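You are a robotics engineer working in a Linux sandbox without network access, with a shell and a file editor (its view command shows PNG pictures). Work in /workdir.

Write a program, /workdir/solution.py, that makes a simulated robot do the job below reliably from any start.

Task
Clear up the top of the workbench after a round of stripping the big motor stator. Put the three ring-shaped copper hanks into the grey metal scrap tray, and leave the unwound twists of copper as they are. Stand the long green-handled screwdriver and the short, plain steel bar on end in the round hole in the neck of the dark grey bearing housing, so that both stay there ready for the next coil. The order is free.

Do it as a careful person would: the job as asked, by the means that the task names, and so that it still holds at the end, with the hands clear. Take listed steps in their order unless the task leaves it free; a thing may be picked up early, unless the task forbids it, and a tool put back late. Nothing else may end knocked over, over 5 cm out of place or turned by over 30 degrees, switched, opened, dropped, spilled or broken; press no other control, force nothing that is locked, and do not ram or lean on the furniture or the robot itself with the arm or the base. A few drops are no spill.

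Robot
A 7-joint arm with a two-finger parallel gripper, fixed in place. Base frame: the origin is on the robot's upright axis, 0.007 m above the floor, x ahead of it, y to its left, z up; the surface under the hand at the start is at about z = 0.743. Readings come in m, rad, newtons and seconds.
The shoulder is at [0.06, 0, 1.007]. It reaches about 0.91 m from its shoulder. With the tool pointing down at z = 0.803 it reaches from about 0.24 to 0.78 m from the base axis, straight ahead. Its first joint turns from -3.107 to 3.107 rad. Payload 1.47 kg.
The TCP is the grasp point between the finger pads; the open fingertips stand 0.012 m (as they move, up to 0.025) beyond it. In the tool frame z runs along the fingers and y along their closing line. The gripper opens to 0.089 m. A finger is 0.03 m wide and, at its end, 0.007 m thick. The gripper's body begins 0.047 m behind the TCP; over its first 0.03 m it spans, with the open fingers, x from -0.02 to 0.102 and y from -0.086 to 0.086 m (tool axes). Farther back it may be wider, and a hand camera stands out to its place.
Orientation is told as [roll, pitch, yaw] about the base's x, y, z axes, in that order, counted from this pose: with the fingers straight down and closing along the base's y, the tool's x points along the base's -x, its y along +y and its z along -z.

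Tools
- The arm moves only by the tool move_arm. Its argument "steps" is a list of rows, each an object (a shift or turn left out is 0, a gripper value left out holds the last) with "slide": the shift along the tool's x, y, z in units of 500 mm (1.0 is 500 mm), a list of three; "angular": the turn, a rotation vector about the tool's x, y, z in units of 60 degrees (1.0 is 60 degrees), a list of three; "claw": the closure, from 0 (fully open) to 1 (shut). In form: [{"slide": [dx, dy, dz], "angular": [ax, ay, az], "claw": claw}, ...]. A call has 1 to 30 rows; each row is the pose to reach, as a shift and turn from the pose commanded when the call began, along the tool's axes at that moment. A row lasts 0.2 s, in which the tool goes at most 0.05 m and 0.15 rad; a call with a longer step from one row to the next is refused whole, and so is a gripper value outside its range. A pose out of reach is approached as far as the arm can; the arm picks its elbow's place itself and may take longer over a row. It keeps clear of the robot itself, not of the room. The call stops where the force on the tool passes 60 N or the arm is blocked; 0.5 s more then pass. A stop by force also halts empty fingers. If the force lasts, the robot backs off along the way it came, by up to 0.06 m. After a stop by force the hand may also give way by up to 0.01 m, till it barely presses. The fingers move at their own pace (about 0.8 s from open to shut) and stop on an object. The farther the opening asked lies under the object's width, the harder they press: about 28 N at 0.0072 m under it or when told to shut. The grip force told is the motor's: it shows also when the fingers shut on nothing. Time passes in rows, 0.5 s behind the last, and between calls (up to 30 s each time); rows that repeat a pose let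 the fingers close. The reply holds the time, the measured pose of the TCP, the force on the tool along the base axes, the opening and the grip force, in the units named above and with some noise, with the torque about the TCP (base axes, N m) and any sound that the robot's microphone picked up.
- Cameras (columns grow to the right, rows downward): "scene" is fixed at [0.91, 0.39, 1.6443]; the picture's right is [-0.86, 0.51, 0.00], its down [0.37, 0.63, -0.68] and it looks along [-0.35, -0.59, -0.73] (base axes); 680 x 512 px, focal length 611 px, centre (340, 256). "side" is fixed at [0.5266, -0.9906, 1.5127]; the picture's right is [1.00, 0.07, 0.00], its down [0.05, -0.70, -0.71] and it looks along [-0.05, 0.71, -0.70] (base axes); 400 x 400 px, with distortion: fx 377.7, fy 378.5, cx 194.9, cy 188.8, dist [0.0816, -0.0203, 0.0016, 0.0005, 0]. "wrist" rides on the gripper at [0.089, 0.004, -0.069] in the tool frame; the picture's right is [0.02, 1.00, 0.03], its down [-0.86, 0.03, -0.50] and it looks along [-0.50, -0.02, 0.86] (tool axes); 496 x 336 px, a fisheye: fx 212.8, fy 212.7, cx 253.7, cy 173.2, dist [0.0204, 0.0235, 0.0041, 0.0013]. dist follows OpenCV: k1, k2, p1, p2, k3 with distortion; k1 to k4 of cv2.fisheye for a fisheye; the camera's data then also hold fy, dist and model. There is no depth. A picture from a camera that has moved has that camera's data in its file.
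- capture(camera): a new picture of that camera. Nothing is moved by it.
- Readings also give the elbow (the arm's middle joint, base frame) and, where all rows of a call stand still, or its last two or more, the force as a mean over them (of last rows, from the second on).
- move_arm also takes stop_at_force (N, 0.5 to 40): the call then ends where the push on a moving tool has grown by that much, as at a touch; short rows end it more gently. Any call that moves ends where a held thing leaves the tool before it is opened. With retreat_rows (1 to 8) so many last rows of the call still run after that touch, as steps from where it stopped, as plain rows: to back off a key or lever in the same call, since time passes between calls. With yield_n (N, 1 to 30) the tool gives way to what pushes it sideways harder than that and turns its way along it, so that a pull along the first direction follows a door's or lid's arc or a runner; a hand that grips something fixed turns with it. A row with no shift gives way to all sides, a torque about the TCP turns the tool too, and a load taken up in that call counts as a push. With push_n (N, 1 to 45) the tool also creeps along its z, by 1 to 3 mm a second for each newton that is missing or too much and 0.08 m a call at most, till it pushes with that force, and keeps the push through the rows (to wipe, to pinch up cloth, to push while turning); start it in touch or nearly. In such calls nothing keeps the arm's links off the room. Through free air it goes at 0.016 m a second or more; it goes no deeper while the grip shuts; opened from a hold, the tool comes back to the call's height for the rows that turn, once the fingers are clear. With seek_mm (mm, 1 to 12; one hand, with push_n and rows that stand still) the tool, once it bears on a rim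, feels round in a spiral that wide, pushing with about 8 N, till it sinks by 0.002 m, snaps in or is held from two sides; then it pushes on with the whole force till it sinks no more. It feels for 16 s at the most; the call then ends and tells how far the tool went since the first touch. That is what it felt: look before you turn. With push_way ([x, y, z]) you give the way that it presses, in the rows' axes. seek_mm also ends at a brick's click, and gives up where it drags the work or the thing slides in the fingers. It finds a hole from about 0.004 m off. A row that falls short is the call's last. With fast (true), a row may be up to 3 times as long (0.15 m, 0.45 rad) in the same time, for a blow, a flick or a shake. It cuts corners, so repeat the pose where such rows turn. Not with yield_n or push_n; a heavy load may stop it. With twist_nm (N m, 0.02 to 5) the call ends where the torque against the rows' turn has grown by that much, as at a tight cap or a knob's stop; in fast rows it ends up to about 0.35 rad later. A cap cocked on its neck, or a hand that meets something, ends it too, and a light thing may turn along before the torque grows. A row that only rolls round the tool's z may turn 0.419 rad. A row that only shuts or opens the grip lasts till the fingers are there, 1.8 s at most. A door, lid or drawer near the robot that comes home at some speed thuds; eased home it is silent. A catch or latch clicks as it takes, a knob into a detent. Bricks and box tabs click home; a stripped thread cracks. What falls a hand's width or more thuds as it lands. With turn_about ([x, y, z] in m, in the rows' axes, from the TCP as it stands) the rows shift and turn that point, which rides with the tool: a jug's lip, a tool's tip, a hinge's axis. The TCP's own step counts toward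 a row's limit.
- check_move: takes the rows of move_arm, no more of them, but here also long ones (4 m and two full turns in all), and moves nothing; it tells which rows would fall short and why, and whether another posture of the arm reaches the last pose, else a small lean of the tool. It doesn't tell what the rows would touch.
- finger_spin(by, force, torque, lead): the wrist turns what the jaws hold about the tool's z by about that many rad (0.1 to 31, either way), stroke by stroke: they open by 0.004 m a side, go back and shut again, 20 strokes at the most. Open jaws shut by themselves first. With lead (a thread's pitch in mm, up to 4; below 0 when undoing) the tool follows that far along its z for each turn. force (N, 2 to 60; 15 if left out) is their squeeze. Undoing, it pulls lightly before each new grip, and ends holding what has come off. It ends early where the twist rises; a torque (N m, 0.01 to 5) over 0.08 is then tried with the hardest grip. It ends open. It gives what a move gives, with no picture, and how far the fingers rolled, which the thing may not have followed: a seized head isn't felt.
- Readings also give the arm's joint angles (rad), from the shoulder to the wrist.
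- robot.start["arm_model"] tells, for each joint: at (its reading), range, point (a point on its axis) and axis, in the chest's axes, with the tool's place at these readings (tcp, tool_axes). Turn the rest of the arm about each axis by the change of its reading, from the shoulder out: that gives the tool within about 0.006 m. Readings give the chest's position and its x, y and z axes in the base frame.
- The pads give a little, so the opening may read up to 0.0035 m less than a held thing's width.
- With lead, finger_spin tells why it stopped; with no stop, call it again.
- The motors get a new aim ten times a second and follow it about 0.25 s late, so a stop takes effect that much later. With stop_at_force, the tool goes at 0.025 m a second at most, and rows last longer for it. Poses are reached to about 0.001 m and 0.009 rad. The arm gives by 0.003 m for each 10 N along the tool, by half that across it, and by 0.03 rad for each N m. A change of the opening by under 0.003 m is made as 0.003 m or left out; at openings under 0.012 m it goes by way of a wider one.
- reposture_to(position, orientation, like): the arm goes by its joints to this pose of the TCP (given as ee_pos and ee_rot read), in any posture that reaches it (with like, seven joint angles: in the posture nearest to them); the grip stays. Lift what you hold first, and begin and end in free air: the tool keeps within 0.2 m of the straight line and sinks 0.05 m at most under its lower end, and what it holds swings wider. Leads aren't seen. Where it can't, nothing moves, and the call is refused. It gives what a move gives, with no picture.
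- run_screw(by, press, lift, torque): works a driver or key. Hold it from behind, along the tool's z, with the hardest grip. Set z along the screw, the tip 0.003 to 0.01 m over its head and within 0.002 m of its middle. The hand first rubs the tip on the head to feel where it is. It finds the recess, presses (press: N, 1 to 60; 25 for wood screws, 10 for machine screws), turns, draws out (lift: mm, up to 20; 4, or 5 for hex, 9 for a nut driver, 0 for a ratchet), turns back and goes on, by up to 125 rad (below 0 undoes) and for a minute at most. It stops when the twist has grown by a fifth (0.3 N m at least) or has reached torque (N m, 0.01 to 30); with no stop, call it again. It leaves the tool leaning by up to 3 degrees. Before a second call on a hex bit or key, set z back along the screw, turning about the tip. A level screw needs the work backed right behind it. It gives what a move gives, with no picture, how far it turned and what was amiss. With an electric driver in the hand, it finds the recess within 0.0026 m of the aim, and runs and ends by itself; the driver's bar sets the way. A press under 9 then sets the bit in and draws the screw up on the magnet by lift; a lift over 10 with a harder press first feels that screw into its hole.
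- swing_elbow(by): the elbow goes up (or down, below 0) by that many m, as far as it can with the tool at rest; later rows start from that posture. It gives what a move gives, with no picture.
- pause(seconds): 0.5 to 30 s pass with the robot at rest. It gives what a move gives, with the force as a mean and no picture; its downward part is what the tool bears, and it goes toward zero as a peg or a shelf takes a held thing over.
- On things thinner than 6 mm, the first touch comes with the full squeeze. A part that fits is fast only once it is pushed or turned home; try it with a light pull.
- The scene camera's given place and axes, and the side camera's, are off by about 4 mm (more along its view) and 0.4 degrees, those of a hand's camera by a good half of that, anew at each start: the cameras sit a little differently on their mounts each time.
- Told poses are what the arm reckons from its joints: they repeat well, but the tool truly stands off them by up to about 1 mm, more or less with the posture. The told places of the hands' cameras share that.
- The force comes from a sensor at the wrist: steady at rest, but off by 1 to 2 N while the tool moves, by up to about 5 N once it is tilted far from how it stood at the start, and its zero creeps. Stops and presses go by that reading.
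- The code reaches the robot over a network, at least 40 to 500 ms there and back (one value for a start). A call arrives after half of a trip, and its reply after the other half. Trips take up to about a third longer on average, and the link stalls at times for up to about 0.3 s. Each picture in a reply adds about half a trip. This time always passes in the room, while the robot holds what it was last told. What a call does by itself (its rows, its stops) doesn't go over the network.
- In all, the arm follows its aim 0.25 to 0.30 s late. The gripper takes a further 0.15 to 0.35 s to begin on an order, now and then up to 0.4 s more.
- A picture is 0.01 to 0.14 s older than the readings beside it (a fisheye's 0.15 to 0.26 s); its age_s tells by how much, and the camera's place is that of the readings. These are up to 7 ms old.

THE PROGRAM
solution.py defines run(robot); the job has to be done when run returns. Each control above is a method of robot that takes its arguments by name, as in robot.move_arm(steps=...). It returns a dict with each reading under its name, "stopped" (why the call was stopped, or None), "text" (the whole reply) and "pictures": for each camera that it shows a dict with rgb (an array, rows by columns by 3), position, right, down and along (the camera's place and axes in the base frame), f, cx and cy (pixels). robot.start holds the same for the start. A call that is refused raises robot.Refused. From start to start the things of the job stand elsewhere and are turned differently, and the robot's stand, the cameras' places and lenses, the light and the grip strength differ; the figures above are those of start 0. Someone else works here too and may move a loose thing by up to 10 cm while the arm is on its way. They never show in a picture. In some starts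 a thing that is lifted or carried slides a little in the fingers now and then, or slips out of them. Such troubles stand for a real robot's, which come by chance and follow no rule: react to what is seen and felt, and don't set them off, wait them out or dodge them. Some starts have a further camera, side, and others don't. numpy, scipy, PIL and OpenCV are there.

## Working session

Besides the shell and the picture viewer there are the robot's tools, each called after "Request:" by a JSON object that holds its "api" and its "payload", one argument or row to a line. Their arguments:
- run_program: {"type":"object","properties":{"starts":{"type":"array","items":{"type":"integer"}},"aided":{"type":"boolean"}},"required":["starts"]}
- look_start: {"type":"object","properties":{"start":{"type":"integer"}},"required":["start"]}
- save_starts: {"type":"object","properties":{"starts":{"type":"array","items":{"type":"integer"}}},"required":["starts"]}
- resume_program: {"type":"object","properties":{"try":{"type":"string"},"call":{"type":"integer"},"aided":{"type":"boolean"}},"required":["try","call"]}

Start 0 reads:
time_s: 0.0
ee_pos: [0.3749, -0.341, 1.0752]
ee_rot: [0.0, 0.0, 0.0]
ft_force: [0.0, 0.0, 0.0]
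torque: [0.0, 0.0, 0.0]
width: 0.0889
gripper_force: 0.2
joint angles: [-0.819, -0.051, -0.007, 1.787, 0.0, 1.405, 2.316]
elbow: [0.086, -0.0279, 1.3019]
chest position: [0.0001, 0.0001, 1.0069]
chest axes: [[1.0, 0.0, 0.0], [0.0, 1.0, 0.0], [0.0, 0.0, 1.0]]
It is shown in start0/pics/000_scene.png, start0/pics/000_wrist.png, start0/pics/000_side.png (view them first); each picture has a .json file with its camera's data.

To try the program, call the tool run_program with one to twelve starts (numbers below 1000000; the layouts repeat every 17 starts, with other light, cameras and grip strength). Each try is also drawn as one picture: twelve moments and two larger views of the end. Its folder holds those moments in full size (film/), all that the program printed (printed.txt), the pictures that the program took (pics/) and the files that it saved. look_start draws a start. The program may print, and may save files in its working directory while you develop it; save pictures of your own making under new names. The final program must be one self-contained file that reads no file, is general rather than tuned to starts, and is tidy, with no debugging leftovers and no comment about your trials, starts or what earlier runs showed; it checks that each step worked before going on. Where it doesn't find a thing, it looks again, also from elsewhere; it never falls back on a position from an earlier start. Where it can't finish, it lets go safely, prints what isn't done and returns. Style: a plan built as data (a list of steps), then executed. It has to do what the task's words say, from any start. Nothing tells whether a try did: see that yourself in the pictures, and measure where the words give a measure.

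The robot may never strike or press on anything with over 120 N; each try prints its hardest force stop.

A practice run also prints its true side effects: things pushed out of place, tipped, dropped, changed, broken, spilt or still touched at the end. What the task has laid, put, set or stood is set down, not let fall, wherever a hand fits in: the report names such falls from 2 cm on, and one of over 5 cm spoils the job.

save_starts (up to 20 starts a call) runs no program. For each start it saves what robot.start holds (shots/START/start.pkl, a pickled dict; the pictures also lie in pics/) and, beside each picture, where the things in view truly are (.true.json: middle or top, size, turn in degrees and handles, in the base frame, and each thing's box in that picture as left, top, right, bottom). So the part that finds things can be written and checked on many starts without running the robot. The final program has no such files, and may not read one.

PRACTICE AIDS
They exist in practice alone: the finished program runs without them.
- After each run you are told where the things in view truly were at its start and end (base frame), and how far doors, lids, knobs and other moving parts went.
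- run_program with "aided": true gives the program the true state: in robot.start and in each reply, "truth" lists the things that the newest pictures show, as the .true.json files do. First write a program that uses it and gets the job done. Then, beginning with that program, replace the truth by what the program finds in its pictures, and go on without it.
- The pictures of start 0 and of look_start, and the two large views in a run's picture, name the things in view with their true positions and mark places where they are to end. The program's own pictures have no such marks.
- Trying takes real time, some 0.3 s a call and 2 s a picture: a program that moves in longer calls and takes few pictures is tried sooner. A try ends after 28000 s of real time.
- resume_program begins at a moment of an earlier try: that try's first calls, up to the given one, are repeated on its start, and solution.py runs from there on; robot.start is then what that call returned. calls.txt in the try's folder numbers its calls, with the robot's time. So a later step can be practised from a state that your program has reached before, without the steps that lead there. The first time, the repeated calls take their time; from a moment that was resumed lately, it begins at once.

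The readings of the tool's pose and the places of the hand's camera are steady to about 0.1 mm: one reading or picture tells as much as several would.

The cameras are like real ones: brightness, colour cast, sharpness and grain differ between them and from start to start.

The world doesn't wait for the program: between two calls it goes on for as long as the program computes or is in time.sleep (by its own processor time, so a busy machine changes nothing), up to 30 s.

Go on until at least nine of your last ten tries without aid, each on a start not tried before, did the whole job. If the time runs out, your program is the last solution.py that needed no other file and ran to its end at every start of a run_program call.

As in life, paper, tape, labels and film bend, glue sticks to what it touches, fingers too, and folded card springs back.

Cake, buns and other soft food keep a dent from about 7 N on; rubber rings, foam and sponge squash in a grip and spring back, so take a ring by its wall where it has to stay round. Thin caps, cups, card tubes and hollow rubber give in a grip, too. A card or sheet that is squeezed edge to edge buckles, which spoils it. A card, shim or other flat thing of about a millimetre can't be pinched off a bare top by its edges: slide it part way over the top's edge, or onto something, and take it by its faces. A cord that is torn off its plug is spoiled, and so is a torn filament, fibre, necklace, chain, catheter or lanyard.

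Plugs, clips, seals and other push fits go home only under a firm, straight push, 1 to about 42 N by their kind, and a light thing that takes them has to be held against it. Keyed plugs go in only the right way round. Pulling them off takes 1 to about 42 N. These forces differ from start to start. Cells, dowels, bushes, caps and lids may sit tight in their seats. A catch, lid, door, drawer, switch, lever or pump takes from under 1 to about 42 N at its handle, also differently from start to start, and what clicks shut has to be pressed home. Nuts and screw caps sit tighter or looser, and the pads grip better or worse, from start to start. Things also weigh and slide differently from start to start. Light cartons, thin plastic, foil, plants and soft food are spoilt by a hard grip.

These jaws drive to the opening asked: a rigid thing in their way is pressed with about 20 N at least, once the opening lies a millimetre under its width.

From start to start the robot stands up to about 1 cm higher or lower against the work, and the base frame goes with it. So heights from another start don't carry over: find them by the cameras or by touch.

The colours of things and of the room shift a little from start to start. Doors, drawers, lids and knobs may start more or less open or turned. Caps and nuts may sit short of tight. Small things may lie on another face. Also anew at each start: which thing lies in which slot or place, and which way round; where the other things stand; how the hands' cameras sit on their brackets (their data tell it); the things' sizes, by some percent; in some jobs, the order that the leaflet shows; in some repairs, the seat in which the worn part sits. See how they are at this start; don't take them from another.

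```bash
cd /workdir; ls -laR . | head -50; cat start0/pics/*.json; nproc; free -g; python3 -c "import cv2, scipy, numpy; print(cv2.__version__, scipy.__version__, numpy.__version__)"; pip list 2>/dev/null
```

```text
.:
total 16
drwxr-xr-x  4 agent agent 4096 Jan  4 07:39 .
drwxr-xr-x 22 root  root  4096 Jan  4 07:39 ..
drwxr-xr-x  2 agent agent 4096 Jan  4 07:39 pics
drwxr-xr-x  3 agent agent 4096 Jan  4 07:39 start0

./pics:
total 8
drwxr-xr-x 2 agent agent 4096 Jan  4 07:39 .
drwxr-xr-x 4 agent agent 4096 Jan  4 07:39 ..

./start0:
total 12
drwxr-xr-x 3 agent agent 4096 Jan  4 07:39 .
drwxr-xr-x 4 agent agent 4096 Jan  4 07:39 ..
drwxr-xr-x 2 agent agent 4096 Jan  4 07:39 pics

./start0/pics:
total 1116
drwxr-xr-x 2 agent agent   4096 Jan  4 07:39 .
drwxr-xr-x 3 agent agent   4096 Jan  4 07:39 ..
-rw-r--r-- 1 agent agent    192 Jan  1  1970 000_scene.json
-rw-r--r-- 1 agent agent 566895 Jan  1  1970 000_scene.png
-rw-r--r-- 1 agent agent    275 Jan  1  1970 000_side.json
-rw-r--r-- 1 agent agent 268563 Jan  1  1970 000_side.png
-rw-r--r-- 1 agent agent    273 Jan  1  1970 000_wrist.json
-rw-r--r-- 1 agent agent 280425 Jan  1  1970 000_wrist.png
{"position": [0.91, 0.39, 1.6443], "right": [-0.8607, 0.509, 0.0], "down": [0.3731, 0.6309, -0.6803], "along": [-0.3463, -0.5855, -0.733], "f": 611.2, "cx": 340.0, "cy": 256.0, "age_s": 0.119}{"position": [0.5266, -0.9906, 1.5127], "right": [0.9978, 0.0661, 0.0], "down": [0.0465, -0.7024, -0.7103], "along": [-0.047, 0.7087, -0.7039], "f": 377.7, "cx": 194.9, "cy": 188.8, "fy": 378.5, "dist": [0.0816, -0.0203, 0.0016, 0.0005, 0], "model": "radial", "age_s": 0.128}{"position": [0.2856, -0.3365, 1.1435], "right": [-0.0186, 0.9993, -0.0317], "down": [0.8639, 0.032, 0.5027], "along": [0.5033, -0.018, -0.8639], "f": 212.8, "cx": 253.7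, "cy": 173.2, "fy": 212.7, "dist": [0.0204, 0.0235, 0.0041, 0.0013], "model": "fisheye", "age_s": 0.21}2
               total        used        free      shared  buff/cache   available
Mem:               3           0           3           0           0           3
Swap:              0           0           0
4.12.0 1.16.1 2.3.5
```

View /workdir/start0/pics/000_scene.png

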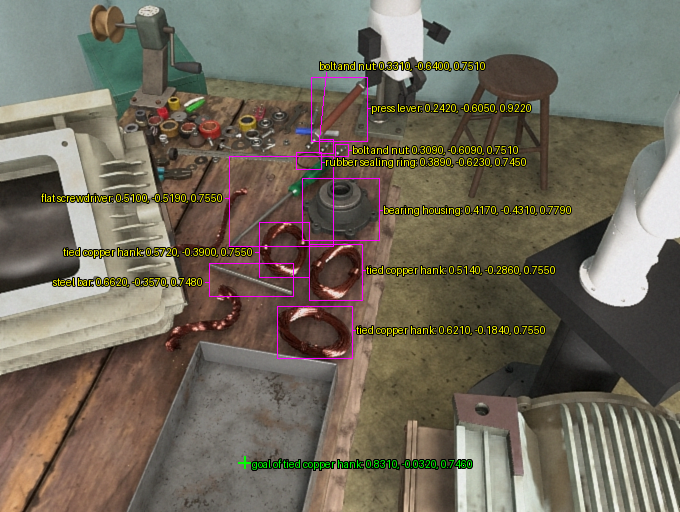

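View /workdir/start0/pics/000_wrist.png

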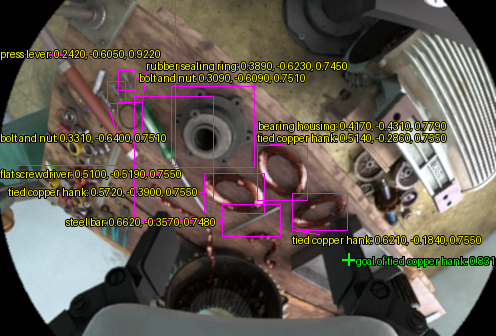

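View /workdir/start0/pics/000_side.png

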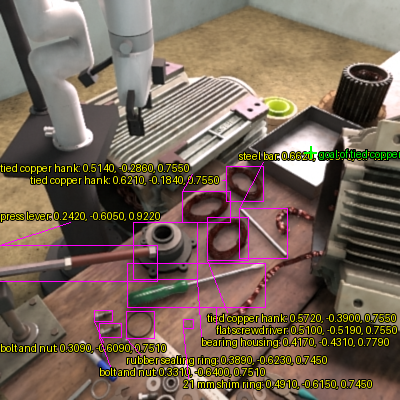

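Request:
{"api": "save_starts", "payload": {
  "starts": [0,1,2,3,4,5,6,7,8,9,10,11,12,13,14,15,16]
}}

```text
shots/0: start.pkl, pics/000_scene.true.json, pics/000_wrist.true.json, pics/000_side.true.json
shots/1: start.pkl, pics/000_scene.true.json, pics/000_wrist.true.json, pics/000_side.true.json
shots/2: start.pkl, pics/000_scene.true.json, pics/000_wrist.true.json, pics/000_side.true.json
shots/3: start.pkl, pics/000_scene.true.json, pics/000_wrist.true.json, pics/000_side.true.json
shots/4: start.pkl, pics/000_scene.true.json, pics/000_wrist.true.json, pics/000_side.true.json
shots/5: start.pkl, pics/000_scene.true.json, pics/000_wrist.true.json, pics/000_side.true.json
shots/6: start.pkl, pics/000_scene.true.json, pics/000_wrist.true.json, pics/000_side.true.json
shots/7: start.pkl, pics/000_scene.true.json, pics/000_wrist.true.json, pics/000_side.true.json
shots/8: start.pkl, pics/000_scene.true.json, pics/000_wrist.true.json, pics/000_side.true.json
shots/9: start.pkl, pics/000_scene.true.json, pics/000_wrist.true.json, pics/000_side.true.json
shots/10: start.pkl, pics/000_scene.true.json, pics/000_wrist.true.json, pics/000_side.true.json
shots/11: start.pkl, pics/000_scene.true.json, pics/000_wrist.true.json, pics/000_side.true.json
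shots/12: start.pkl, pics/000_scene.true.json, pics/000_wrist.true.json, pics/000_side.true.json
shots/13: start.pkl, pics/000_scene.true.json, pics/000_wrist.true.json, pics/000_side.true.json
shots/14: start.pkl, pics/000_scene.true.json, pics/000_wrist.true.json, pics/000_side.true.json
shots/15: start.pkl, pics/000_scene.true.json, pics/000_wrist.true.json, pics/000_side.true.json
shots/16: start.pkl, pics/000_scene.true.json, pics/000_wrist.true.json, pics/000_side.true.json
```

```bash
cd /workdir; ls shots/0 shots/0/pics; for c in scene wrist side; do cat shots/0/pics/000_$c.true.json; echo; done; python3 -c "
import pickle
d=pickle.load(open('shots/0/start.pkl','rb'))
for k,v in d.items():
    if k=='pictures':
        for c,p in v.items(): print(c,{a:(b.shape if a=='rgb' else b) for a,b in p.items()})
    else: print(k,repr(v))
"
```

```text
shots/0:
pics
start.pkl

shots/0/pics:
000_scene.json
000_scene.png
000_scene.true.json
000_side.json
000_side.png
000_side.true.json
000_wrist.json
000_wrist.png
000_wrist.true.json
{"time_s": 0.0, "things": [{"name": "tied copper hank", "centre": [0.621, -0.184, 0.755], "size": [0.14, 0.091, 0.024], "yaw": -58.0, "tilt": 0, "foot_top_z": [0.743, 0.767], "box": [277, 306, 352, 358]}, {"name": "copper scrap tray", "top": [0.831, -0.032, 0.746], "size": [0.318, 0.222], "yaw": -132.0}, {"name": "tied copper hank", "centre": [0.514, -0.286, 0.755], "size": [0.14, 0.091, 0.024], "yaw": -143.0, "tilt": 0, "foot_top_z": [0.743, 0.767], "box": [309, 244, 362, 300]}, {"name": "tied copper hank", "centre": [0.572, -0.39, 0.755], "size": [0.14, 0.091, 0.024], "yaw": -118.0, "tilt": 0, "foot_top_z": [0.743, 0.767], "box": [259, 222, 309, 277]}, {"name": "flat screwdriver", "centre": [0.51, -0.519, 0.755], "size": [0.324, 0.03, 0.03],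 "yaw": 22.0, "tilt": 2, "foot_top_z": [0.733, 0.776], "box": [229, 156, 333, 246]}, {"name": "steel bar", "centre": [0.662, -0.357, 0.748], "size": [0.18, 0.011, 0.01], "yaw": -54.0, "tilt": 0, "foot_top_z": [0.743, 0.754], "box": [209, 263, 293, 296]}, {"name": "bearing housing", "centre": [0.417, -0.431, 0.779], "size": [0.15, 0.167, 0.072], "yaw": -132.0, "tilt": 0, "foot_top_z": [0.743, 0.815], "box": [302, 178, 379, 240]}, {"name": "press lever", "centre": [0.242, -0.605, 0.922], "handles": [[0.335, -0.566, 0.899]], "moves": "turns", "axis": [0.47, -0.88, 0.0], "pivot": [0.109, -0.695, 0.958], "now": -0.0, "shut_open": [0.0, 100.0], "box": [311, 77, 367, 141]}, {"name": "bolt and nut", "centre": [0.309, -0.609, 0.751], "size": [0.034, 0.018, 0.015], "yaw": -158.0, "tilt": 0, "foot_top_z": [0.743, 0.758], "box": [335, 144, 348, 156]}, {"name": "rubber sealing ring", "centre": [0.389, -0.623, 0.745], "size": [0.059, 0.059, 0.004], "yaw": -132.0, "tilt": 0, "foot_top_z": [0.743, 0.747], "box": [296, 152, 321, 169]}, {"name": "bolt and nut", "centre": [0.331, -0.64, 0.751], "size": [0.04, 0.018, 0.015], "yaw": -153.0, "tilt": 0, "foot_top_z": [0.743, 0.759], "box": [319, 139, 333, 153]}, {"name": "21 mm shim ring", "centre": [0.491, -0.615, 0.745], "size": [0.021, 0.021, 0.003], "yaw": -161.0, "tilt": 0, "foot_top_z": [0.743, 0.746]}]}
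{"time_s": 0.0, "things": [{"name": "tied copper hank", "centre": [0.621, -0.184, 0.755], "size": [0.14, 0.091, 0.024], "yaw": -58.0, "tilt": 0, "foot_top_z": [0.743, 0.767], "box": [292, 193, 347, 230]}, {"name": "copper scrap tray", "top": [0.831, -0.032, 0.746], "size": [0.318, 0.222], "yaw": -132.0}, {"name": "tied copper hank", "centre": [0.514, -0.286, 0.755], "size": [0.14, 0.091, 0.024], "yaw": -143.0, "tilt": 0, "foot_top_z": [0.743, 0.767], "box": [257, 145, 307, 200]}, {"name": "tied copper hank", "centre": [0.572, -0.39, 0.755], "size": [0.14, 0.091, 0.024], "yaw": -118.0, "tilt": 0, "foot_top_z": [0.743, 0.767], "box": [204, 173, 264, 213]}, {"name": "flat screwdriver", "centre": [0.51, -0.519, 0.755], "size": [0.324, 0.03, 0.03], "yaw": 22.0, "tilt": 2, "foot_top_z": [0.733, 0.776], "box": [134, 96, 213, 220]}, {"name": "steel bar", "centre": [0.662, -0.357, 0.748], "size": [0.18, 0.011, 0.01], "yaw": -54.0, "tilt": 0, "foot_top_z": [0.743, 0.754], "box": [222, 204, 280, 236]}, {"name": "bearing housing", "centre": [0.417, -0.431, 0.779], "size": [0.15, 0.167, 0.072], "yaw": -132.0, "tilt": 0, "foot_top_z": [0.743, 0.815], "box": [171, 86, 254, 167]}, {"name": "press lever", "centre": [0.242, -0.605, 0.922], "handles": [[0.335, -0.566, 0.899]], "moves": "turns", "axis": [0.47, -0.88, 0.0], "pivot": [0.109, -0.695, 0.958], "now": -0.0, "shut_open": [0.0, 100.0], "box": [-6, -51, 175, 165]}, {"name": "bolt and nut", "centre": [0.309, -0.609, 0.751], "size": [0.034, 0.018, 0.015], "yaw": -158.0, "tilt": 0, "foot_top_z": [0.743, 0.758], "box": [118, 70, 135, 90]}, {"name": "rubber sealing ring", "centre": [0.389, -0.623, 0.745], "size": [0.059, 0.059, 0.004], "yaw": -132.0, "tilt": 0, "foot_top_z": [0.743, 0.747], "box": [117, 102, 142, 131]}, {"name": "bolt and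 nut", "centre": [0.331, -0.64, 0.751], "size": [0.04, 0.018, 0.015], "yaw": -153.0, "tilt": 0, "foot_top_z": [0.743, 0.759], "box": [107, 81, 125, 103]}, {"name": "21 mm shim ring", "centre": [0.491, -0.615, 0.745], "size": [0.021, 0.021, 0.003], "yaw": -161.0, "tilt": 0, "foot_top_z": [0.743, 0.746]}]}
{"time_s": 0.0, "things": [{"name": "tied copper hank", "centre": [0.621, -0.184, 0.755], "size": [0.14, 0.091, 0.024], "yaw": -58.0, "tilt": 0, "foot_top_z": [0.743, 0.767], "box": [226, 166, 263, 201]}, {"name": "copper scrap tray", "top": [0.831, -0.032, 0.746], "size": [0.318, 0.222], "yaw": -132.0}, {"name": "tied copper hank", "centre": [0.514, -0.286, 0.755], "size": [0.14, 0.091, 0.024], "yaw": -143.0, "tilt": 0, "foot_top_z": [0.743, 0.767], "box": [182, 191, 230, 222]}, {"name": "tied copper hank", "centre": [0.572, -0.39, 0.755], "size": [0.14, 0.091, 0.024], "yaw": -118.0, "tilt": 0, "foot_top_z": [0.743, 0.767], "box": [207, 217, 248, 260]}, {"name": "flat screwdriver", "centre": [0.51, -0.519, 0.755], "size": [0.324, 0.03, 0.03], "yaw": 22.0, "tilt": 2, "foot_top_z": [0.733, 0.776], "box": [127, 263, 265, 307]}, {"name": "steel bar", "centre": [0.662, -0.357, 0.748], "size": [0.18, 0.011, 0.01], "yaw": -54.0, "tilt": 0, "foot_top_z": [0.743, 0.754], "box": [239, 208, 287, 258]}, {"name": "bearing housing", "centre": [0.417, -0.431, 0.779], "size": [0.15, 0.167, 0.072], "yaw": -132.0, "tilt": 0, "foot_top_z": [0.743, 0.815], "box": [133, 222, 197, 279]}, {"name": "press lever", "centre": [0.242, -0.605, 0.922], "handles": [[0.335, -0.566, 0.899]], "moves": "turns", "axis": [0.47, -0.88, 0.0], "pivot": [0.109, -0.695, 0.958], "now": -0.0, "shut_open": [0.0, 100.0], "box": [-17, 245, 157, 281]}, {"name": "bolt and nut", "centre": [0.309, -0.609, 0.751], "size":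 [0.034, 0.018, 0.015], "yaw": -158.0, "tilt": 0, "foot_top_z": [0.743, 0.758], "box": [94, 310, 112, 321]}, {"name": "rubber sealing ring", "centre": [0.389, -0.623, 0.745], "size": [0.059, 0.059, 0.004], "yaw": -132.0, "tilt": 0, "foot_top_z": [0.743, 0.747], "box": [126, 311, 154, 338]}, {"name": "bolt and nut", "centre": [0.331, -0.64, 0.751], "size": [0.04, 0.018, 0.015], "yaw": -153.0, "tilt": 0, "foot_top_z": [0.743, 0.759], "box": [99, 323, 121, 337]}, {"name": "21 mm shim ring", "centre": [0.491, -0.615, 0.745], "size": [0.021, 0.021, 0.003], "yaw": -161.0, "tilt": 0, "foot_top_z": [0.743, 0.746], "box": [183, 319, 193, 328]}]}
stopped None
text 'time_s: 0.0\nee_pos: [0.3749, -0.341, 1.0752]\nee_rot: [0.0, 0.0, 0.0]\nft_force: [0.0, 0.0, 0.0]\ntorque: [0.0, 0.0, 0.0]\nwidth: 0.0889\ngripper_force: 0.2\njoint angles: [-0.819, -0.051, -0.007, 1.787, 0.0, 1.405, 2.316]\nelbow: [0.086, -0.0279, 1.3019]\nchest position: [0.0001, 0.0001, 1.0069]\nchest axes: [[1.0, 0.0, 0.0], [0.0, 1.0, 0.0], [0.0, 0.0, 1.0]]'
time_s 0.0
ee_pos [0.3749, -0.341, 1.0752]
ee_rot [0.0, 0.0, 0.0]
ft_force [0.0, 0.0, 0.0]
torque [0.0, 0.0, 0.0]
width 0.0889
gripper_force 0.2
joint angles [-0.819, -0.051, -0.007, 1.787, 0.0, 1.405, 2.316]
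elbow [0.086, -0.0279, 1.3019]
chest position [0.0001, 0.0001, 1.0069]
chest axes [[1.0, 0.0, 0.0], [0.0, 1.0, 0.0], [0.0, 0.0, 1.0]]
scene {'position': array([0.91  , 0.39  , 1.6443]), 'right': array([-0.8607,  0.509 ,  0.    ]), 'down': array([ 0.3731,  0.6309, -0.6803]), 'along': array([-0.3463, -0.5855, -0.733 ]), 'f': 611.2, 'cx': 340.0, 'cy': 256.0, 'age_s': 0.119, 'rgb': (512, 680, 3)}
wrist {'position': array([ 0.2856, -0.3365,  1.1435]), 'right': array([-0.0186,  0.9993, -0.0317]), 'down': array([0.8639, 0.032 , 0.5027]), 'along': array([ 0.5033, -0.018 , -0.8639]), 'f': 212.8, 'cx': 253.7, 'cy': 173.2, 'fy': 212.7, 'dist': array([0.0204, 0.0235, 0.0041, 0.0013]), 'model': 'fisheye', 'age_s': 0.21, 'rgb': (336, 496, 3)}
side {'position': array([ 0.5266, -0.9906,  1.5127]), 'right': array([0.9978, 0.0661, 0.    ]), 'down': array([ 0.0465, -0.7024, -0.7103]), 'along': array([-0.047 ,  0.7087, -0.7039]), 'f': 377.7, 'cx': 194.9, 'cy': 188.8, 'fy': 378.5, 'dist': array([ 0.0816, -0.0203,  0.0016,  0.0005,  0.    ]), 'model': 'radial', 'age_s': 0.128, 'rgb': (400, 400, 3)}
arm_model {'at': [-0.81786, -0.05027, -0.00733, 1.78774, -0.00017, 1.40464, 2.3164], 'range': [[-3.05433, 3.05433], [-2.02458, 2.05949], [-3.05433, 3.05433], [-0.05236, 3.15905], [-3.05433, 3.05433], [-1.65806, 3.10669], [-3.05433, 3.05433]], 'point': [[0.06, 0.0, 0.0], [0.06, 0.0, 0.0], [0.0499, 0.0107, 0.2926], [0.0855, -0.0278, 0.2953], [0.3234, -0.2854, 0.3149], [0.3234, -0.2854, 0.3149], [0.3749, -0.3411, 0.2178]], 'axis': [[0.0, 0.0, 1.0], [0.7297, 0.6838, 0.0], [-0.0344, 0.0367, 0.9987], [0.7347, 0.6784, 0.0004], [0.6691, -0.7244, -0.166], [0.7347, 0.6784, 0.0002], [-0.0003, 0.0006, -1.0]], 'slides': [False, False, False, False, False, False, False], 'tcp': [0.3748, -0.341, 0.068], 'tool_axes':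 [[-1.0, -0.0001, 0.0003], [-0.0001, 1.0, 0.0006], [-0.0003, 0.0006, -1.0]]}
```

```bash
cd /workdir; cat > lst.py <<'E'
import pickle,json,sys,numpy as np
for s in map(int,sys.argv[1:]):
    d=pickle.load(open(f'shots/{s}/start.pkl','rb'))
    print('==',s,d['ee_pos'],d['ee_rot'],list(d['pictures']),d['pictures']['scene']['position'],d['pictures']['scene']['f'],d['pictures']['wrist']['f'], d['joint angles'])
    t=json.load(open(f'shots/{s}/pics/000_scene.true.json'))['things']
    for x in sorted(t,key=lambda x:x['name']):
        if x['name'] in('bolt and nut','rubber sealing ring','21 mm shim ring'):continue
        print('   ',x['name'],x.get('centre',x.get('top')),x.get('size'),x.get('yaw'),x.get('tilt'),x.get('foot_top_z'),x.get('handles',''))
E
python3 lst.py $(seq 0 16)
python3 -c "
import pickle,numpy as np,cv2
from PIL import Image
for g in range(3):
    ims=[pickle.load(open(f'shots/{min(s,16)}/start.pkl','rb'))['pictures']['scene']['rgb'] for s in range(g*6,g*6+6)]
    Image.fromarray(np.vstack([np.hstack(ims[:3]),np.hstack(ims[3:])])).save(f'/tmp/sc{g}.png')
"
```

```text
== 0 [0.3749, -0.341, 1.0752] [0.0, 0.0, 0.0] ['scene', 'wrist', 'side'] [0.91   0.39   1.6443] 611.2 212.8 [-0.819, -0.051, -0.007, 1.787, 0.0, 1.405, 2.316]
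    bearing housing [0.417, -0.431, 0.779] [0.15, 0.167, 0.072] -132.0 0 [0.743, 0.815] 
    copper scrap tray [0.831, -0.032, 0.746] [0.318, 0.222] -132.0 None None 
    flat screwdriver [0.51, -0.519, 0.755] [0.324, 0.03, 0.03] 22.0 2 [0.733, 0.776] 
    press lever [0.242, -0.605, 0.922] None None None None [[0.335, -0.566, 0.899]]
    steel bar [0.662, -0.357, 0.748] [0.18, 0.011, 0.01] -54.0 0 [0.743, 0.754] 
    tied copper hank [0.621, -0.184, 0.755] [0.14, 0.091, 0.024] -58.0 0 [0.743, 0.767] 
    tied copper hank [0.514, -0.286, 0.755] [0.14, 0.091, 0.024] -143.0 0 [0.743, 0.767] 
    tied copper hank [0.572, -0.39, 0.755] [0.14, 0.091, 0.024] -118.0 0 [0.743, 0.767] 
== 1 [0.3754, 0.1112, 1.0877] [0.0, 0.0, -0.002] ['scene', 'wrist', 'side'] [ 0.975  -0.7312  1.7173] 659.1 212.5 [1.206, -0.635, -0.607, 2.138, -0.344, 1.55, -2.436]
    bearing housing [0.595, -0.029, 0.779] [0.15, 0.167, 0.072] -88.0 0 [0.743, 0.815] 
    copper scrap tray [0.64, 0.548, 0.746] [0.321, 0.229] -90.0 None None 
    flat screwdriver [0.723, -0.029, 0.755] [0.324, 0.03, 0.03] 63.0 2 [0.734, 0.776] 
    steel bar [0.729, 0.193, 0.749] [0.18, 0.011, 0.01] -12.0 0 [0.743, 0.754] 
    tied copper hank [0.584, 0.31, 0.753] [0.131, 0.085, 0.02] 12.0 0 [0.743, 0.764] 
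    tied copper hank [0.547, 0.183, 0.753] [0.131, 0.085, 0.02] -97.0 0 [0.743, 0.764] 
    tied copper hank [0.689, 0.083, 0.753] [0.131, 0.085, 0.02] -87.0 0 [0.743, 0.764] 
== 2 [0.439, -0.3038, 1.0085] [0.0, 0.0, 0.0] ['scene', 'wrist', 'side'] [0.777  0.5235 1.418 ] 533.4 240.1 [-0.775, 0.03, 0.101, 1.887, -0.003, 1.225, 2.468]
    bearing housing [0.424, -0.507, 0.779] [0.15, 0.167, 0.072] -135.0 0 [0.743, 0.815] 
    bearing housing bore [0.424, -0.507, 0.759] [0.042, 0.042] -135.0 None None 
    copper scrap tray [0.858, -0.129, 0.745] [0.328, 0.251] -137.0 None None 
    flat screwdriver [0.517, -0.613, 0.755] [0.324, 0.03, 0.03] 17.0 2 [0.733, 0.776] 
    press lever [0.243, -0.671, 0.922] None None None None [[0.34, -0.64, 0.899]]
    pulled copper coil [0.792, -0.42, 0.752] None None None None 
    steel bar [0.684, -0.463, 0.748] [0.18, 0.011, 0.01] -59.0 0 [0.743, 0.754] 
    tied copper hank [0.674, -0.293, 0.754] [0.134, 0.088, 0.021] -68.0 0 [0.743, 0.764] 
    tied copper hank [0.553, -0.388, 0.754] [0.134, 0.088, 0.021] -153.0 0 [0.743, 0.764] 
    tied copper hank [0.576, -0.509, 0.754] [0.134, 0.088, 0.021] -130.0 0 [0.743, 0.764] 
== 3 [0.3585, 0.0447, 1.1083] [-0.002, 0.0, -0.003] ['scene', 'wrist', 'side'] [ 0.745  -0.2193  1.7083] 437.0 240.7 [1.328, -0.888, -0.667, 2.121, -0.511, 1.763, -2.377]
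    bearing housing [0.618, 0.085, 0.781] [0.15, 0.167, 0.072] -84.0 0 [0.745, 0.817] 
    bearing housing bore [0.618, 0.085, 0.76] [0.042, 0.042] -84.0 None None 
    copper scrap tray [0.598, 0.646, 0.747] [0.325, 0.248] -86.0 None None 
    flat screwdriver [0.747, 0.071, 0.756] [0.324, 0.03, 0.03] 70.0 2 [0.735, 0.778] 
    press lever [0.629, -0.174, 0.924] None None None None [[0.667, -0.08, 0.901]]
    steel bar [0.747, 0.3, 0.75] [0.18, 0.011, 0.01] -8.0 0 [0.745, 0.755] 
    tied copper hank [0.609, 0.384, 0.755] [0.141, 0.092, 0.02] -176.0 0 [0.745, 0.765] 
    tied copper hank [0.585, 0.251, 0.755] [0.141, 0.092, 0.02] -89.0 0 [0.745, 0.765] 
    tied copper hank [0.718, 0.211, 0.755] [0.141, 0.092, 0.02] -95.0 0 [0.745, 0.765] 
== 4 [0.0274, 0.502, 1.0777] [-0.002, 0.0, 0.0] ['scene', 'wrist', 'side'] [0.9026 0.1478 2.0153] 619.8 242.6 [1.63, 0.086, 0.007, 1.621, 0.0, 1.436, -1.504]
    copper scrap tray [0.125, 0.826, 0.744] [0.305, 0.241] -50.0 None None 
    flat screwdriver [0.561, 0.438, 0.753] [0.324, 0.03, 0.03] 103.0 2 [0.732, 0.775] 
    steel bar [0.423, 0.613, 0.747] [0.18, 0.011, 0.01] 28.0 0 [0.742, 0.752] 
    tied copper hank [0.275, 0.626, 0.752] [0.137, 0.089, 0.021] 33.0 0 [0.742, 0.763] 
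    tied copper hank [0.305, 0.488, 0.752] [0.137, 0.089, 0.021] 115.0 0 [0.742, 0.763] 
    tied copper hank [0.446, 0.515, 0.752] [0.137, 0.089, 0.021] -47.0 0 [0.742, 0.763] 
== 5 [0.4152, 0.0435, 1.0817] [0.0, 0.0, 0.0] ['scene', 'wrist', 'side'] [ 1.1154 -0.1347  1.5748] 523.3 238.1 [1.415, -0.789, -0.852, 2.068, -0.565, 1.644, -2.452]
    bearing housing [0.551, 0.054, 0.794] [0.15, 0.167, 0.072] -98.0 0 [0.758, 0.83] 
    copper scrap tray [0.544, 0.64, 0.761] [0.332, 0.245] -90.0 None None 
    flat screwdriver [0.683, 0.05, 0.77] [0.324, 0.03, 0.03] 68.0 2 [0.749, 0.791] 
    press lever [0.544, -0.189, 0.937] None None None None [[0.585, -0.097, 0.914]]
    press ram [0.529, -0.287, 0.86] None None None None 
    steel bar [0.681, 0.279, 0.764] [0.18, 0.011, 0.01] -11.0 0 [0.758, 0.769] 
    tied copper hank [0.549, 0.37, 0.77] [0.138, 0.09, 0.024] -15.0 0 [0.758, 0.782] 
    tied copper hank [0.542, 0.217, 0.77] [0.138, 0.09, 0.024] -84.0 0 [0.758, 0.782] 
    tied copper hank [0.65, 0.185, 0.77] [0.138, 0.09, 0.024] -91.0 0 [0.758, 0.782] 
== 6 [0.4181, 0.2653, 1.035] [0.0, 0.0, 0.0] ['scene', 'wrist', 'side'] [0.9316 0.4566 1.595 ] 471.6 239.3 [0.639, -0.113, -0.002, 1.969, 0.0, 1.285, -2.503]
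    bearing housing [0.434, 0.397, 0.794] [0.15, 0.167, 0.072] -53.0 0 [0.758, 0.83] 
    copper scrap tray [0.036, 0.822, 0.76] [0.315, 0.237] -42.0 None None 
    flat screwdriver [0.526, 0.489, 0.769] [0.324, 0.03, 0.03] 115.0 2 [0.748, 0.79] 
    hex nut [0.659, 0.458, 0.762] [0.019, 0.016, 0.008] -31.0 0 [0.758, 0.766] 
    marker pen [0.702, 0.306, 0.765] [0.105, 0.013, 0.015] -127.0 0 [0.757, 0.773] 
    press lever [0.605, 0.228, 0.937] None None None None [[0.566, 0.322, 0.914]]
    press ram [0.665, 0.15, 0.859] None None None None 
    steel bar [0.36, 0.651, 0.763] [0.18, 0.011, 0.01] 36.0 0 [0.758, 0.768] 
    tied copper hank [0.198, 0.637, 0.769] [0.142, 0.092, 0.024] -144.0 0 [0.758, 0.781] 
    tied copper hank [0.288, 0.499, 0.769] [0.142, 0.092, 0.024] -49.0 0 [0.758, 0.781] 
    tied copper hank [0.403, 0.555, 0.769] [0.142, 0.092, 0.024] -33.0 0 [0.758, 0.781] 
== 7 [0.3885, 0.0455, 1.1053] [-0.001, 0.0, -0.002] ['scene', 'wrist', 'side'] [-0.3231  0.6264  1.6545] 559.6 251.9 [1.344, -0.801, -0.742, 2.065, -0.513, 1.707, -2.44]
    bearing housing [0.285, 0.094, 0.789] [0.15, 0.167, 0.072] -103.0 0 [0.753, 0.825] 
    bearing housing bore [0.285, 0.094, 0.768] [0.042, 0.042] -103.0 None None 
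    copper scrap tray [0.276, 0.658, 0.755] [0.309, 0.241] -84.0 None None 
    flat screwdriver [0.421, 0.093, 0.765] [0.324, 0.03, 0.03] 70.0 2 [0.743, 0.786] 
    hex bolt [0.523, -0.08, 0.758] [0.037, 0.011, 0.009] 61.0 0 [0.753, 0.763] 
    hex nut [0.502, -0.104, 0.757] [0.02, 0.017, 0.008] -80.0 0 [0.753, 0.761] 
    press lever [0.305, -0.163, 0.932] None None None None [[0.339, -0.067, 0.909]]
    steel bar [0.404, 0.315, 0.758] [0.18, 0.011, 0.01] -6.0 0 [0.753, 0.764] 
    tied copper hank [0.24, 0.411, 0.763] [0.133, 0.087, 0.021] 174.0 0 [0.753, 0.774] 
    tied copper hank [0.259, 0.269, 0.763] [0.133, 0.087, 0.021] -82.0 0 [0.753, 0.774] 
    tied copper hank [0.391, 0.228, 0.763] [0.133, 0.087, 0.021] -93.0 0 [0.753, 0.774] 
== 8 [0.5325, -0.044, 1.042] [-0.002, -0.002, 0.002] ['scene', 'wrist', 'side'] [0.2806 0.7522 1.7362] 605.8 224.2 [-1.909, -0.824, 1.295, 1.787, 0.784, 1.618, 2.456]
    bearing housing [0.574, -0.025, 0.782] [0.15, 0.167, 0.072] -99.0 0 [0.746, 0.818] 
    bearing housing bore [0.574, -0.025, 0.761] [0.042, 0.042] -99.0 None None 
    copper scrap tray [0.617, 0.548, 0.748] [0.332, 0.23] -89.0 None None 
    flat screwdriver [0.716, -0.027, 0.757] [0.324, 0.03, 0.03] 65.0 2 [0.736, 0.779] 
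    hex nut [0.78, -0.147, 0.75] [0.018, 0.015, 0.008] -45.0 0 [0.746, 0.754] 
    marker pen [0.703, -0.289, 0.753] [0.097, 0.012, 0.015] -173.0 0 [0.745, 0.761] 
    press lever [0.58, -0.273, 0.925] None None None None [[0.621, -0.18, 0.902]]
    press ram [0.564, -0.37, 0.847] None None None None 
    steel bar [0.717, 0.196, 0.751] [0.18, 0.011, 0.01] -11.0 0 [0.746, 0.756] 
    tied copper hank [0.57, 0.306, 0.757] [0.141, 0.092, 0.023] -178.0 0 [0.746, 0.769] 
    tied copper hank [0.533, 0.172, 0.757] [0.141, 0.092, 0.023] -91.0 0 [0.746, 0.769] 
    tied copper hank [0.673, 0.105, 0.757] [0.141, 0.092, 0.023] -98.0 0 [0.746, 0.769] 
== 9 [0.3776, 0.268, 1.1159] [0.0, -0.002, -0.002] ['scene', 'wrist', 'side'] [ 0.8567 -0.7787  1.7746] 642.6 220.0 [0.75, -0.202, -0.044, 1.829, -0.009, 1.513, -2.431]
    bearing housing bore [0.526, -0.083, 0.772] [0.042, 0.042] -80.0 None None 
    copper scrap tray [0.561, 0.492, 0.759] [0.343, 0.25] -93.0 None None 
    flat screwdriver [0.655, -0.098, 0.768] [0.324, 0.03, 0.03] 66.0 2 [0.747, 0.789] 
    steel bar [0.671, 0.132, 0.762] [0.18, 0.011, 0.01] -15.0 0 [0.757, 0.767] 
    tied copper hank [0.553, 0.242, 0.768] [0.141, 0.092, 0.022] -175.0 0 [0.757, 0.779] 
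    tied copper hank [0.518, 0.086, 0.768] [0.141, 0.092, 0.022] -106.0 0 [0.757, 0.779] 
    tied copper hank [0.628, 0.041, 0.768] [0.141, 0.092, 0.022] -90.0 0 [0.757, 0.779] 
== 10 [0.4448, 0.1288, 1.0328] [0.0, -0.002, 0.002] ['scene', 'wrist', 'side'] [ 1.0204 -0.2301  1.7185] 462.8 237.1 [1.445, -0.464, -0.93, 2.094, -0.377, 1.353, -2.491]
    bearing housing [0.674, -0.04, 0.781] [0.15, 0.167, 0.072] -92.0 0 [0.745, 0.817] 
    copper scrap tray [0.689, 0.541, 0.748] [0.337, 0.254] -91.0 None None 
    flat screwdriver [0.813, -0.048, 0.757] [0.324, 0.03, 0.03] 67.0 2 [0.736, 0.778] 
    steel bar [0.824, 0.184, 0.751] [0.18, 0.011, 0.01] -13.0 0 [0.745, 0.756] 
    tied copper hank [0.712, 0.296, 0.756] [0.128, 0.084, 0.021] 14.0 0 [0.745, 0.766] 
    tied copper hank [0.68, 0.159, 0.756] [0.128, 0.084, 0.021] -78.0 0 [0.745, 0.766] 
    tied copper hank [0.783, 0.083, 0.756] [0.128, 0.084, 0.021] -77.0 0 [0.745, 0.766] 
== 11 [0.3923, -0.2454, 1.0432] [0.0, 0.0, 0.0] ['scene', 'wrist', 'side'] [0.1069 0.5884 1.647 ] 516.1 233.2 [-0.696, -0.223, 0.054, 2.058, 0.012, 1.307, 2.494]
    bearing housing [0.685, -0.077, 0.779] [0.15, 0.167, 0.072] -78.0 0 [0.743, 0.815] 
    copper scrap tray [0.704, 0.5, 0.745] [0.316, 0.256] -93.0 None None 
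    flat screwdriver [0.812, -0.082, 0.754] [0.324, 0.03, 0.03] 61.0 2 [0.733, 0.776] 
    press lever [0.659, -0.318, 0.922] None None None None [[0.707, -0.229, 0.899]]
    press ram [0.637, -0.414, 0.844] None None None None 
    steel bar [0.828, 0.14, 0.748] [0.18, 0.011, 0.01] -15.0 0 [0.743, 0.753] 
    tied copper hank [0.704, 0.267, 0.754] [0.132, 0.086, 0.023] -18.0 0 [0.743, 0.766] 
    tied copper hank [0.665, 0.129, 0.754] [0.132, 0.086, 0.023] -83.0 0 [0.743, 0.766] 
    tied copper hank [0.779, 0.046, 0.754] [0.132, 0.086, 0.023] -91.0 0 [0.743, 0.766] 
== 12 [0.098, -0.403, 1.0276] [0.0, 0.0, 0.0] ['scene', 'wrist', 'side'] [0.6496 0.4296 1.5793] 510.3 235.7 [-1.47, -0.248, -0.007, 2.126, -0.002, 1.264, 1.667]
    bearing housing [0.346, -0.502, 0.792] [0.15, 0.167, 0.072] -137.0 0 [0.756, 0.828] 
    copper scrap tray [0.808, -0.148, 0.758] [0.346, 0.238] -141.0 None None 
    flat screwdriver [0.439, -0.602, 0.768] [0.324, 0.03, 0.03] 17.0 2 [0.746, 0.789] 
    press lever [0.153, -0.642, 0.935] None None None None [[0.252, -0.619, 0.912]]
    press ram [0.067, -0.689, 0.858] None None None None 
    steel bar [0.609, -0.468, 0.761] [0.18, 0.011, 0.01] -63.0 0 [0.756, 0.766] 
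    tied copper hank [0.612, -0.331, 0.768] [0.144, 0.094, 0.024] -52.0 0 [0.756, 0.78] 
    tied copper hank [0.471, -0.367, 0.768] [0.144, 0.094, 0.024] -146.0 0 [0.756, 0.78] 
    tied copper hank [0.512, -0.491, 0.768] [0.144, 0.094, 0.024] -127.0 0 [0.756, 0.78] 
== 13 [0.4483, -0.2902, 1.0331] [0.0, -0.002, 0.0] ['scene', 'wrist', 'side'] [ 0.3954 -1.0484  1.5036] 495.9 236.5 [-0.597, 0.017, -0.045, 1.829, 0.002, 1.293, 2.498]
    bearing housing [0.341, -0.46, 0.777] [0.15, 0.167, 0.072] -132.0 0 [0.741, 0.813] 
    bearing housing bore [0.341, -0.46, 0.757] [0.042, 0.042] -132.0 None None 
    copper scrap tray [0.8, -0.132, 0.744] [0.317, 0.235] -140.0 None None 
    flat screwdriver [0.414, -0.569, 0.753] [0.324, 0.03, 0.03] 14.0 2 [0.732, 0.774] 
    half drawn copper coil [0.642, -0.58, 0.777] None None None None 
    pulled copper coil [0.697, -0.393, 0.75] None None None None 
    steel bar [0.588, -0.43, 0.747] [0.18, 0.011, 0.01] -62.0 0 [0.741, 0.752] 
    tied copper hank [0.577, -0.277, 0.752] [0.135, 0.088, 0.02] -62.0 0 [0.741, 0.762] 
    tied copper hank [0.465, -0.346, 0.752] [0.135, 0.088, 0.02] -147.0 0 [0.741, 0.762] 
    tied copper hank [0.487, -0.464, 0.752] [0.135, 0.088, 0.02] -137.0 0 [0.741, 0.762] 
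== 14 [0.4659, 0.2604, 1.1153] [0.0, 0.0, 0.0] ['scene', 'wrist', 'side'] [-0.6804  0.4644  1.9581] 703.4 220.9 [0.436, 0.03, 0.136, 1.581, -0.003, 1.531, -2.567]
    bearing housing [0.379, 0.372, 0.793] [0.15, 0.167, 0.072] -32.0 0 [0.757, 0.829] 
    bearing housing bore [0.379, 0.372, 0.772] [0.042, 0.042] -32.0 None None 
    copper scrap tray [-0.02, 0.776, 0.76] [0.325, 0.221] -41.0 None None 
    flat screwdriver [0.477, 0.468, 0.769] [0.324, 0.03, 0.03] 114.0 2 [0.747, 0.79] 
    marker pen [0.66, 0.28, 0.765] [0.102, 0.013, 0.015] -125.0 0 [0.757, 0.772] 
    press lever [0.565, 0.199, 0.936] None None None None [[0.524, 0.292, 0.913]]
    press ram [0.628, 0.123, 0.859] None None None None 
    steel bar [0.309, 0.615, 0.762] [0.18, 0.011, 0.01] 37.0 0 [0.757, 0.768] 
    tied copper hank [0.152, 0.596, 0.768] [0.14, 0.092, 0.022] 43.0 0 [0.757, 0.779] 
    tied copper hank [0.226, 0.482, 0.768] [0.14, 0.092, 0.022] -28.0 0 [0.757, 0.779] 
    tied copper hank [0.356, 0.523, 0.768] [0.14, 0.092, 0.022] -47.0 0 [0.757, 0.779] 
== 15 [0.3913, -0.0208, 1.0464] [0.0, 0.0, -0.002] ['scene', 'wrist', 'side'] [0.8919 0.9095 1.6362] 592.3 221.5 [1.417, -1.115, -0.859, 2.206, -0.77, 1.784, -2.396]
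    bearing housing [0.655, -0.044, 0.778] [0.15, 0.167, 0.072] -77.0 0 [0.742, 0.814] 
    copper scrap tray [0.71, 0.529, 0.744] [0.351, 0.246] -94.0 None None 
    flat screwdriver [0.789, -0.055, 0.753] [0.324, 0.03, 0.03] 59.0 2 [0.732, 0.774] 
    press lever [0.63, -0.287, 0.921] None None None None [[0.68, -0.199, 0.898]]
    steel bar [0.81, 0.166, 0.747] [0.18, 0.011, 0.01] -16.0 0 [0.742, 0.752] 
    tied copper hank [0.67, 0.275, 0.752] [0.128, 0.084, 0.021] 13.0 0 [0.742, 0.763] 
    tied copper hank [0.643, 0.125, 0.752] [0.128, 0.084, 0.021] -82.0 0 [0.742, 0.763] 
    tied copper hank [0.768, 0.087, 0.752] [0.128, 0.084, 0.021] -97.0 0 [0.742, 0.763] 
== 16 [0.4446, -0.0732, 1.0858] [-0.002, 0.0, 0.002] ['scene', 'wrist', 'side'] [ 0.4345 -0.7309  1.7301] 458.0 224.1 [-1.641, -0.766, 0.976, 1.957, 0.613, 1.66, 2.379]
    bearing housing bore [0.358, -0.398, 0.766] [0.042, 0.042] -118.0 None None 
    copper scrap tray [0.771, 0.012, 0.753] [0.32, 0.242] -131.0 None None 
    flat screwdriver [0.461, -0.481, 0.762] [0.324, 0.03, 0.03] 25.0 2 [0.741, 0.784] 
    steel bar [0.606, -0.315, 0.756] [0.18, 0.011, 0.01] -53.0 0 [0.751, 0.761] 
    tied copper hank [0.588, -0.149, 0.761] [0.136, 0.089, 0.021] -41.0 0 [0.751, 0.772] 
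    tied copper hank [0.469, -0.252, 0.761] [0.136, 0.089, 0.021] -125.0 0 [0.751, 0.772] 
    tied copper hank [0.521, -0.356, 0.761] [0.136, 0.089, 0.021] -130.0 0 [0.751, 0.772] 
```

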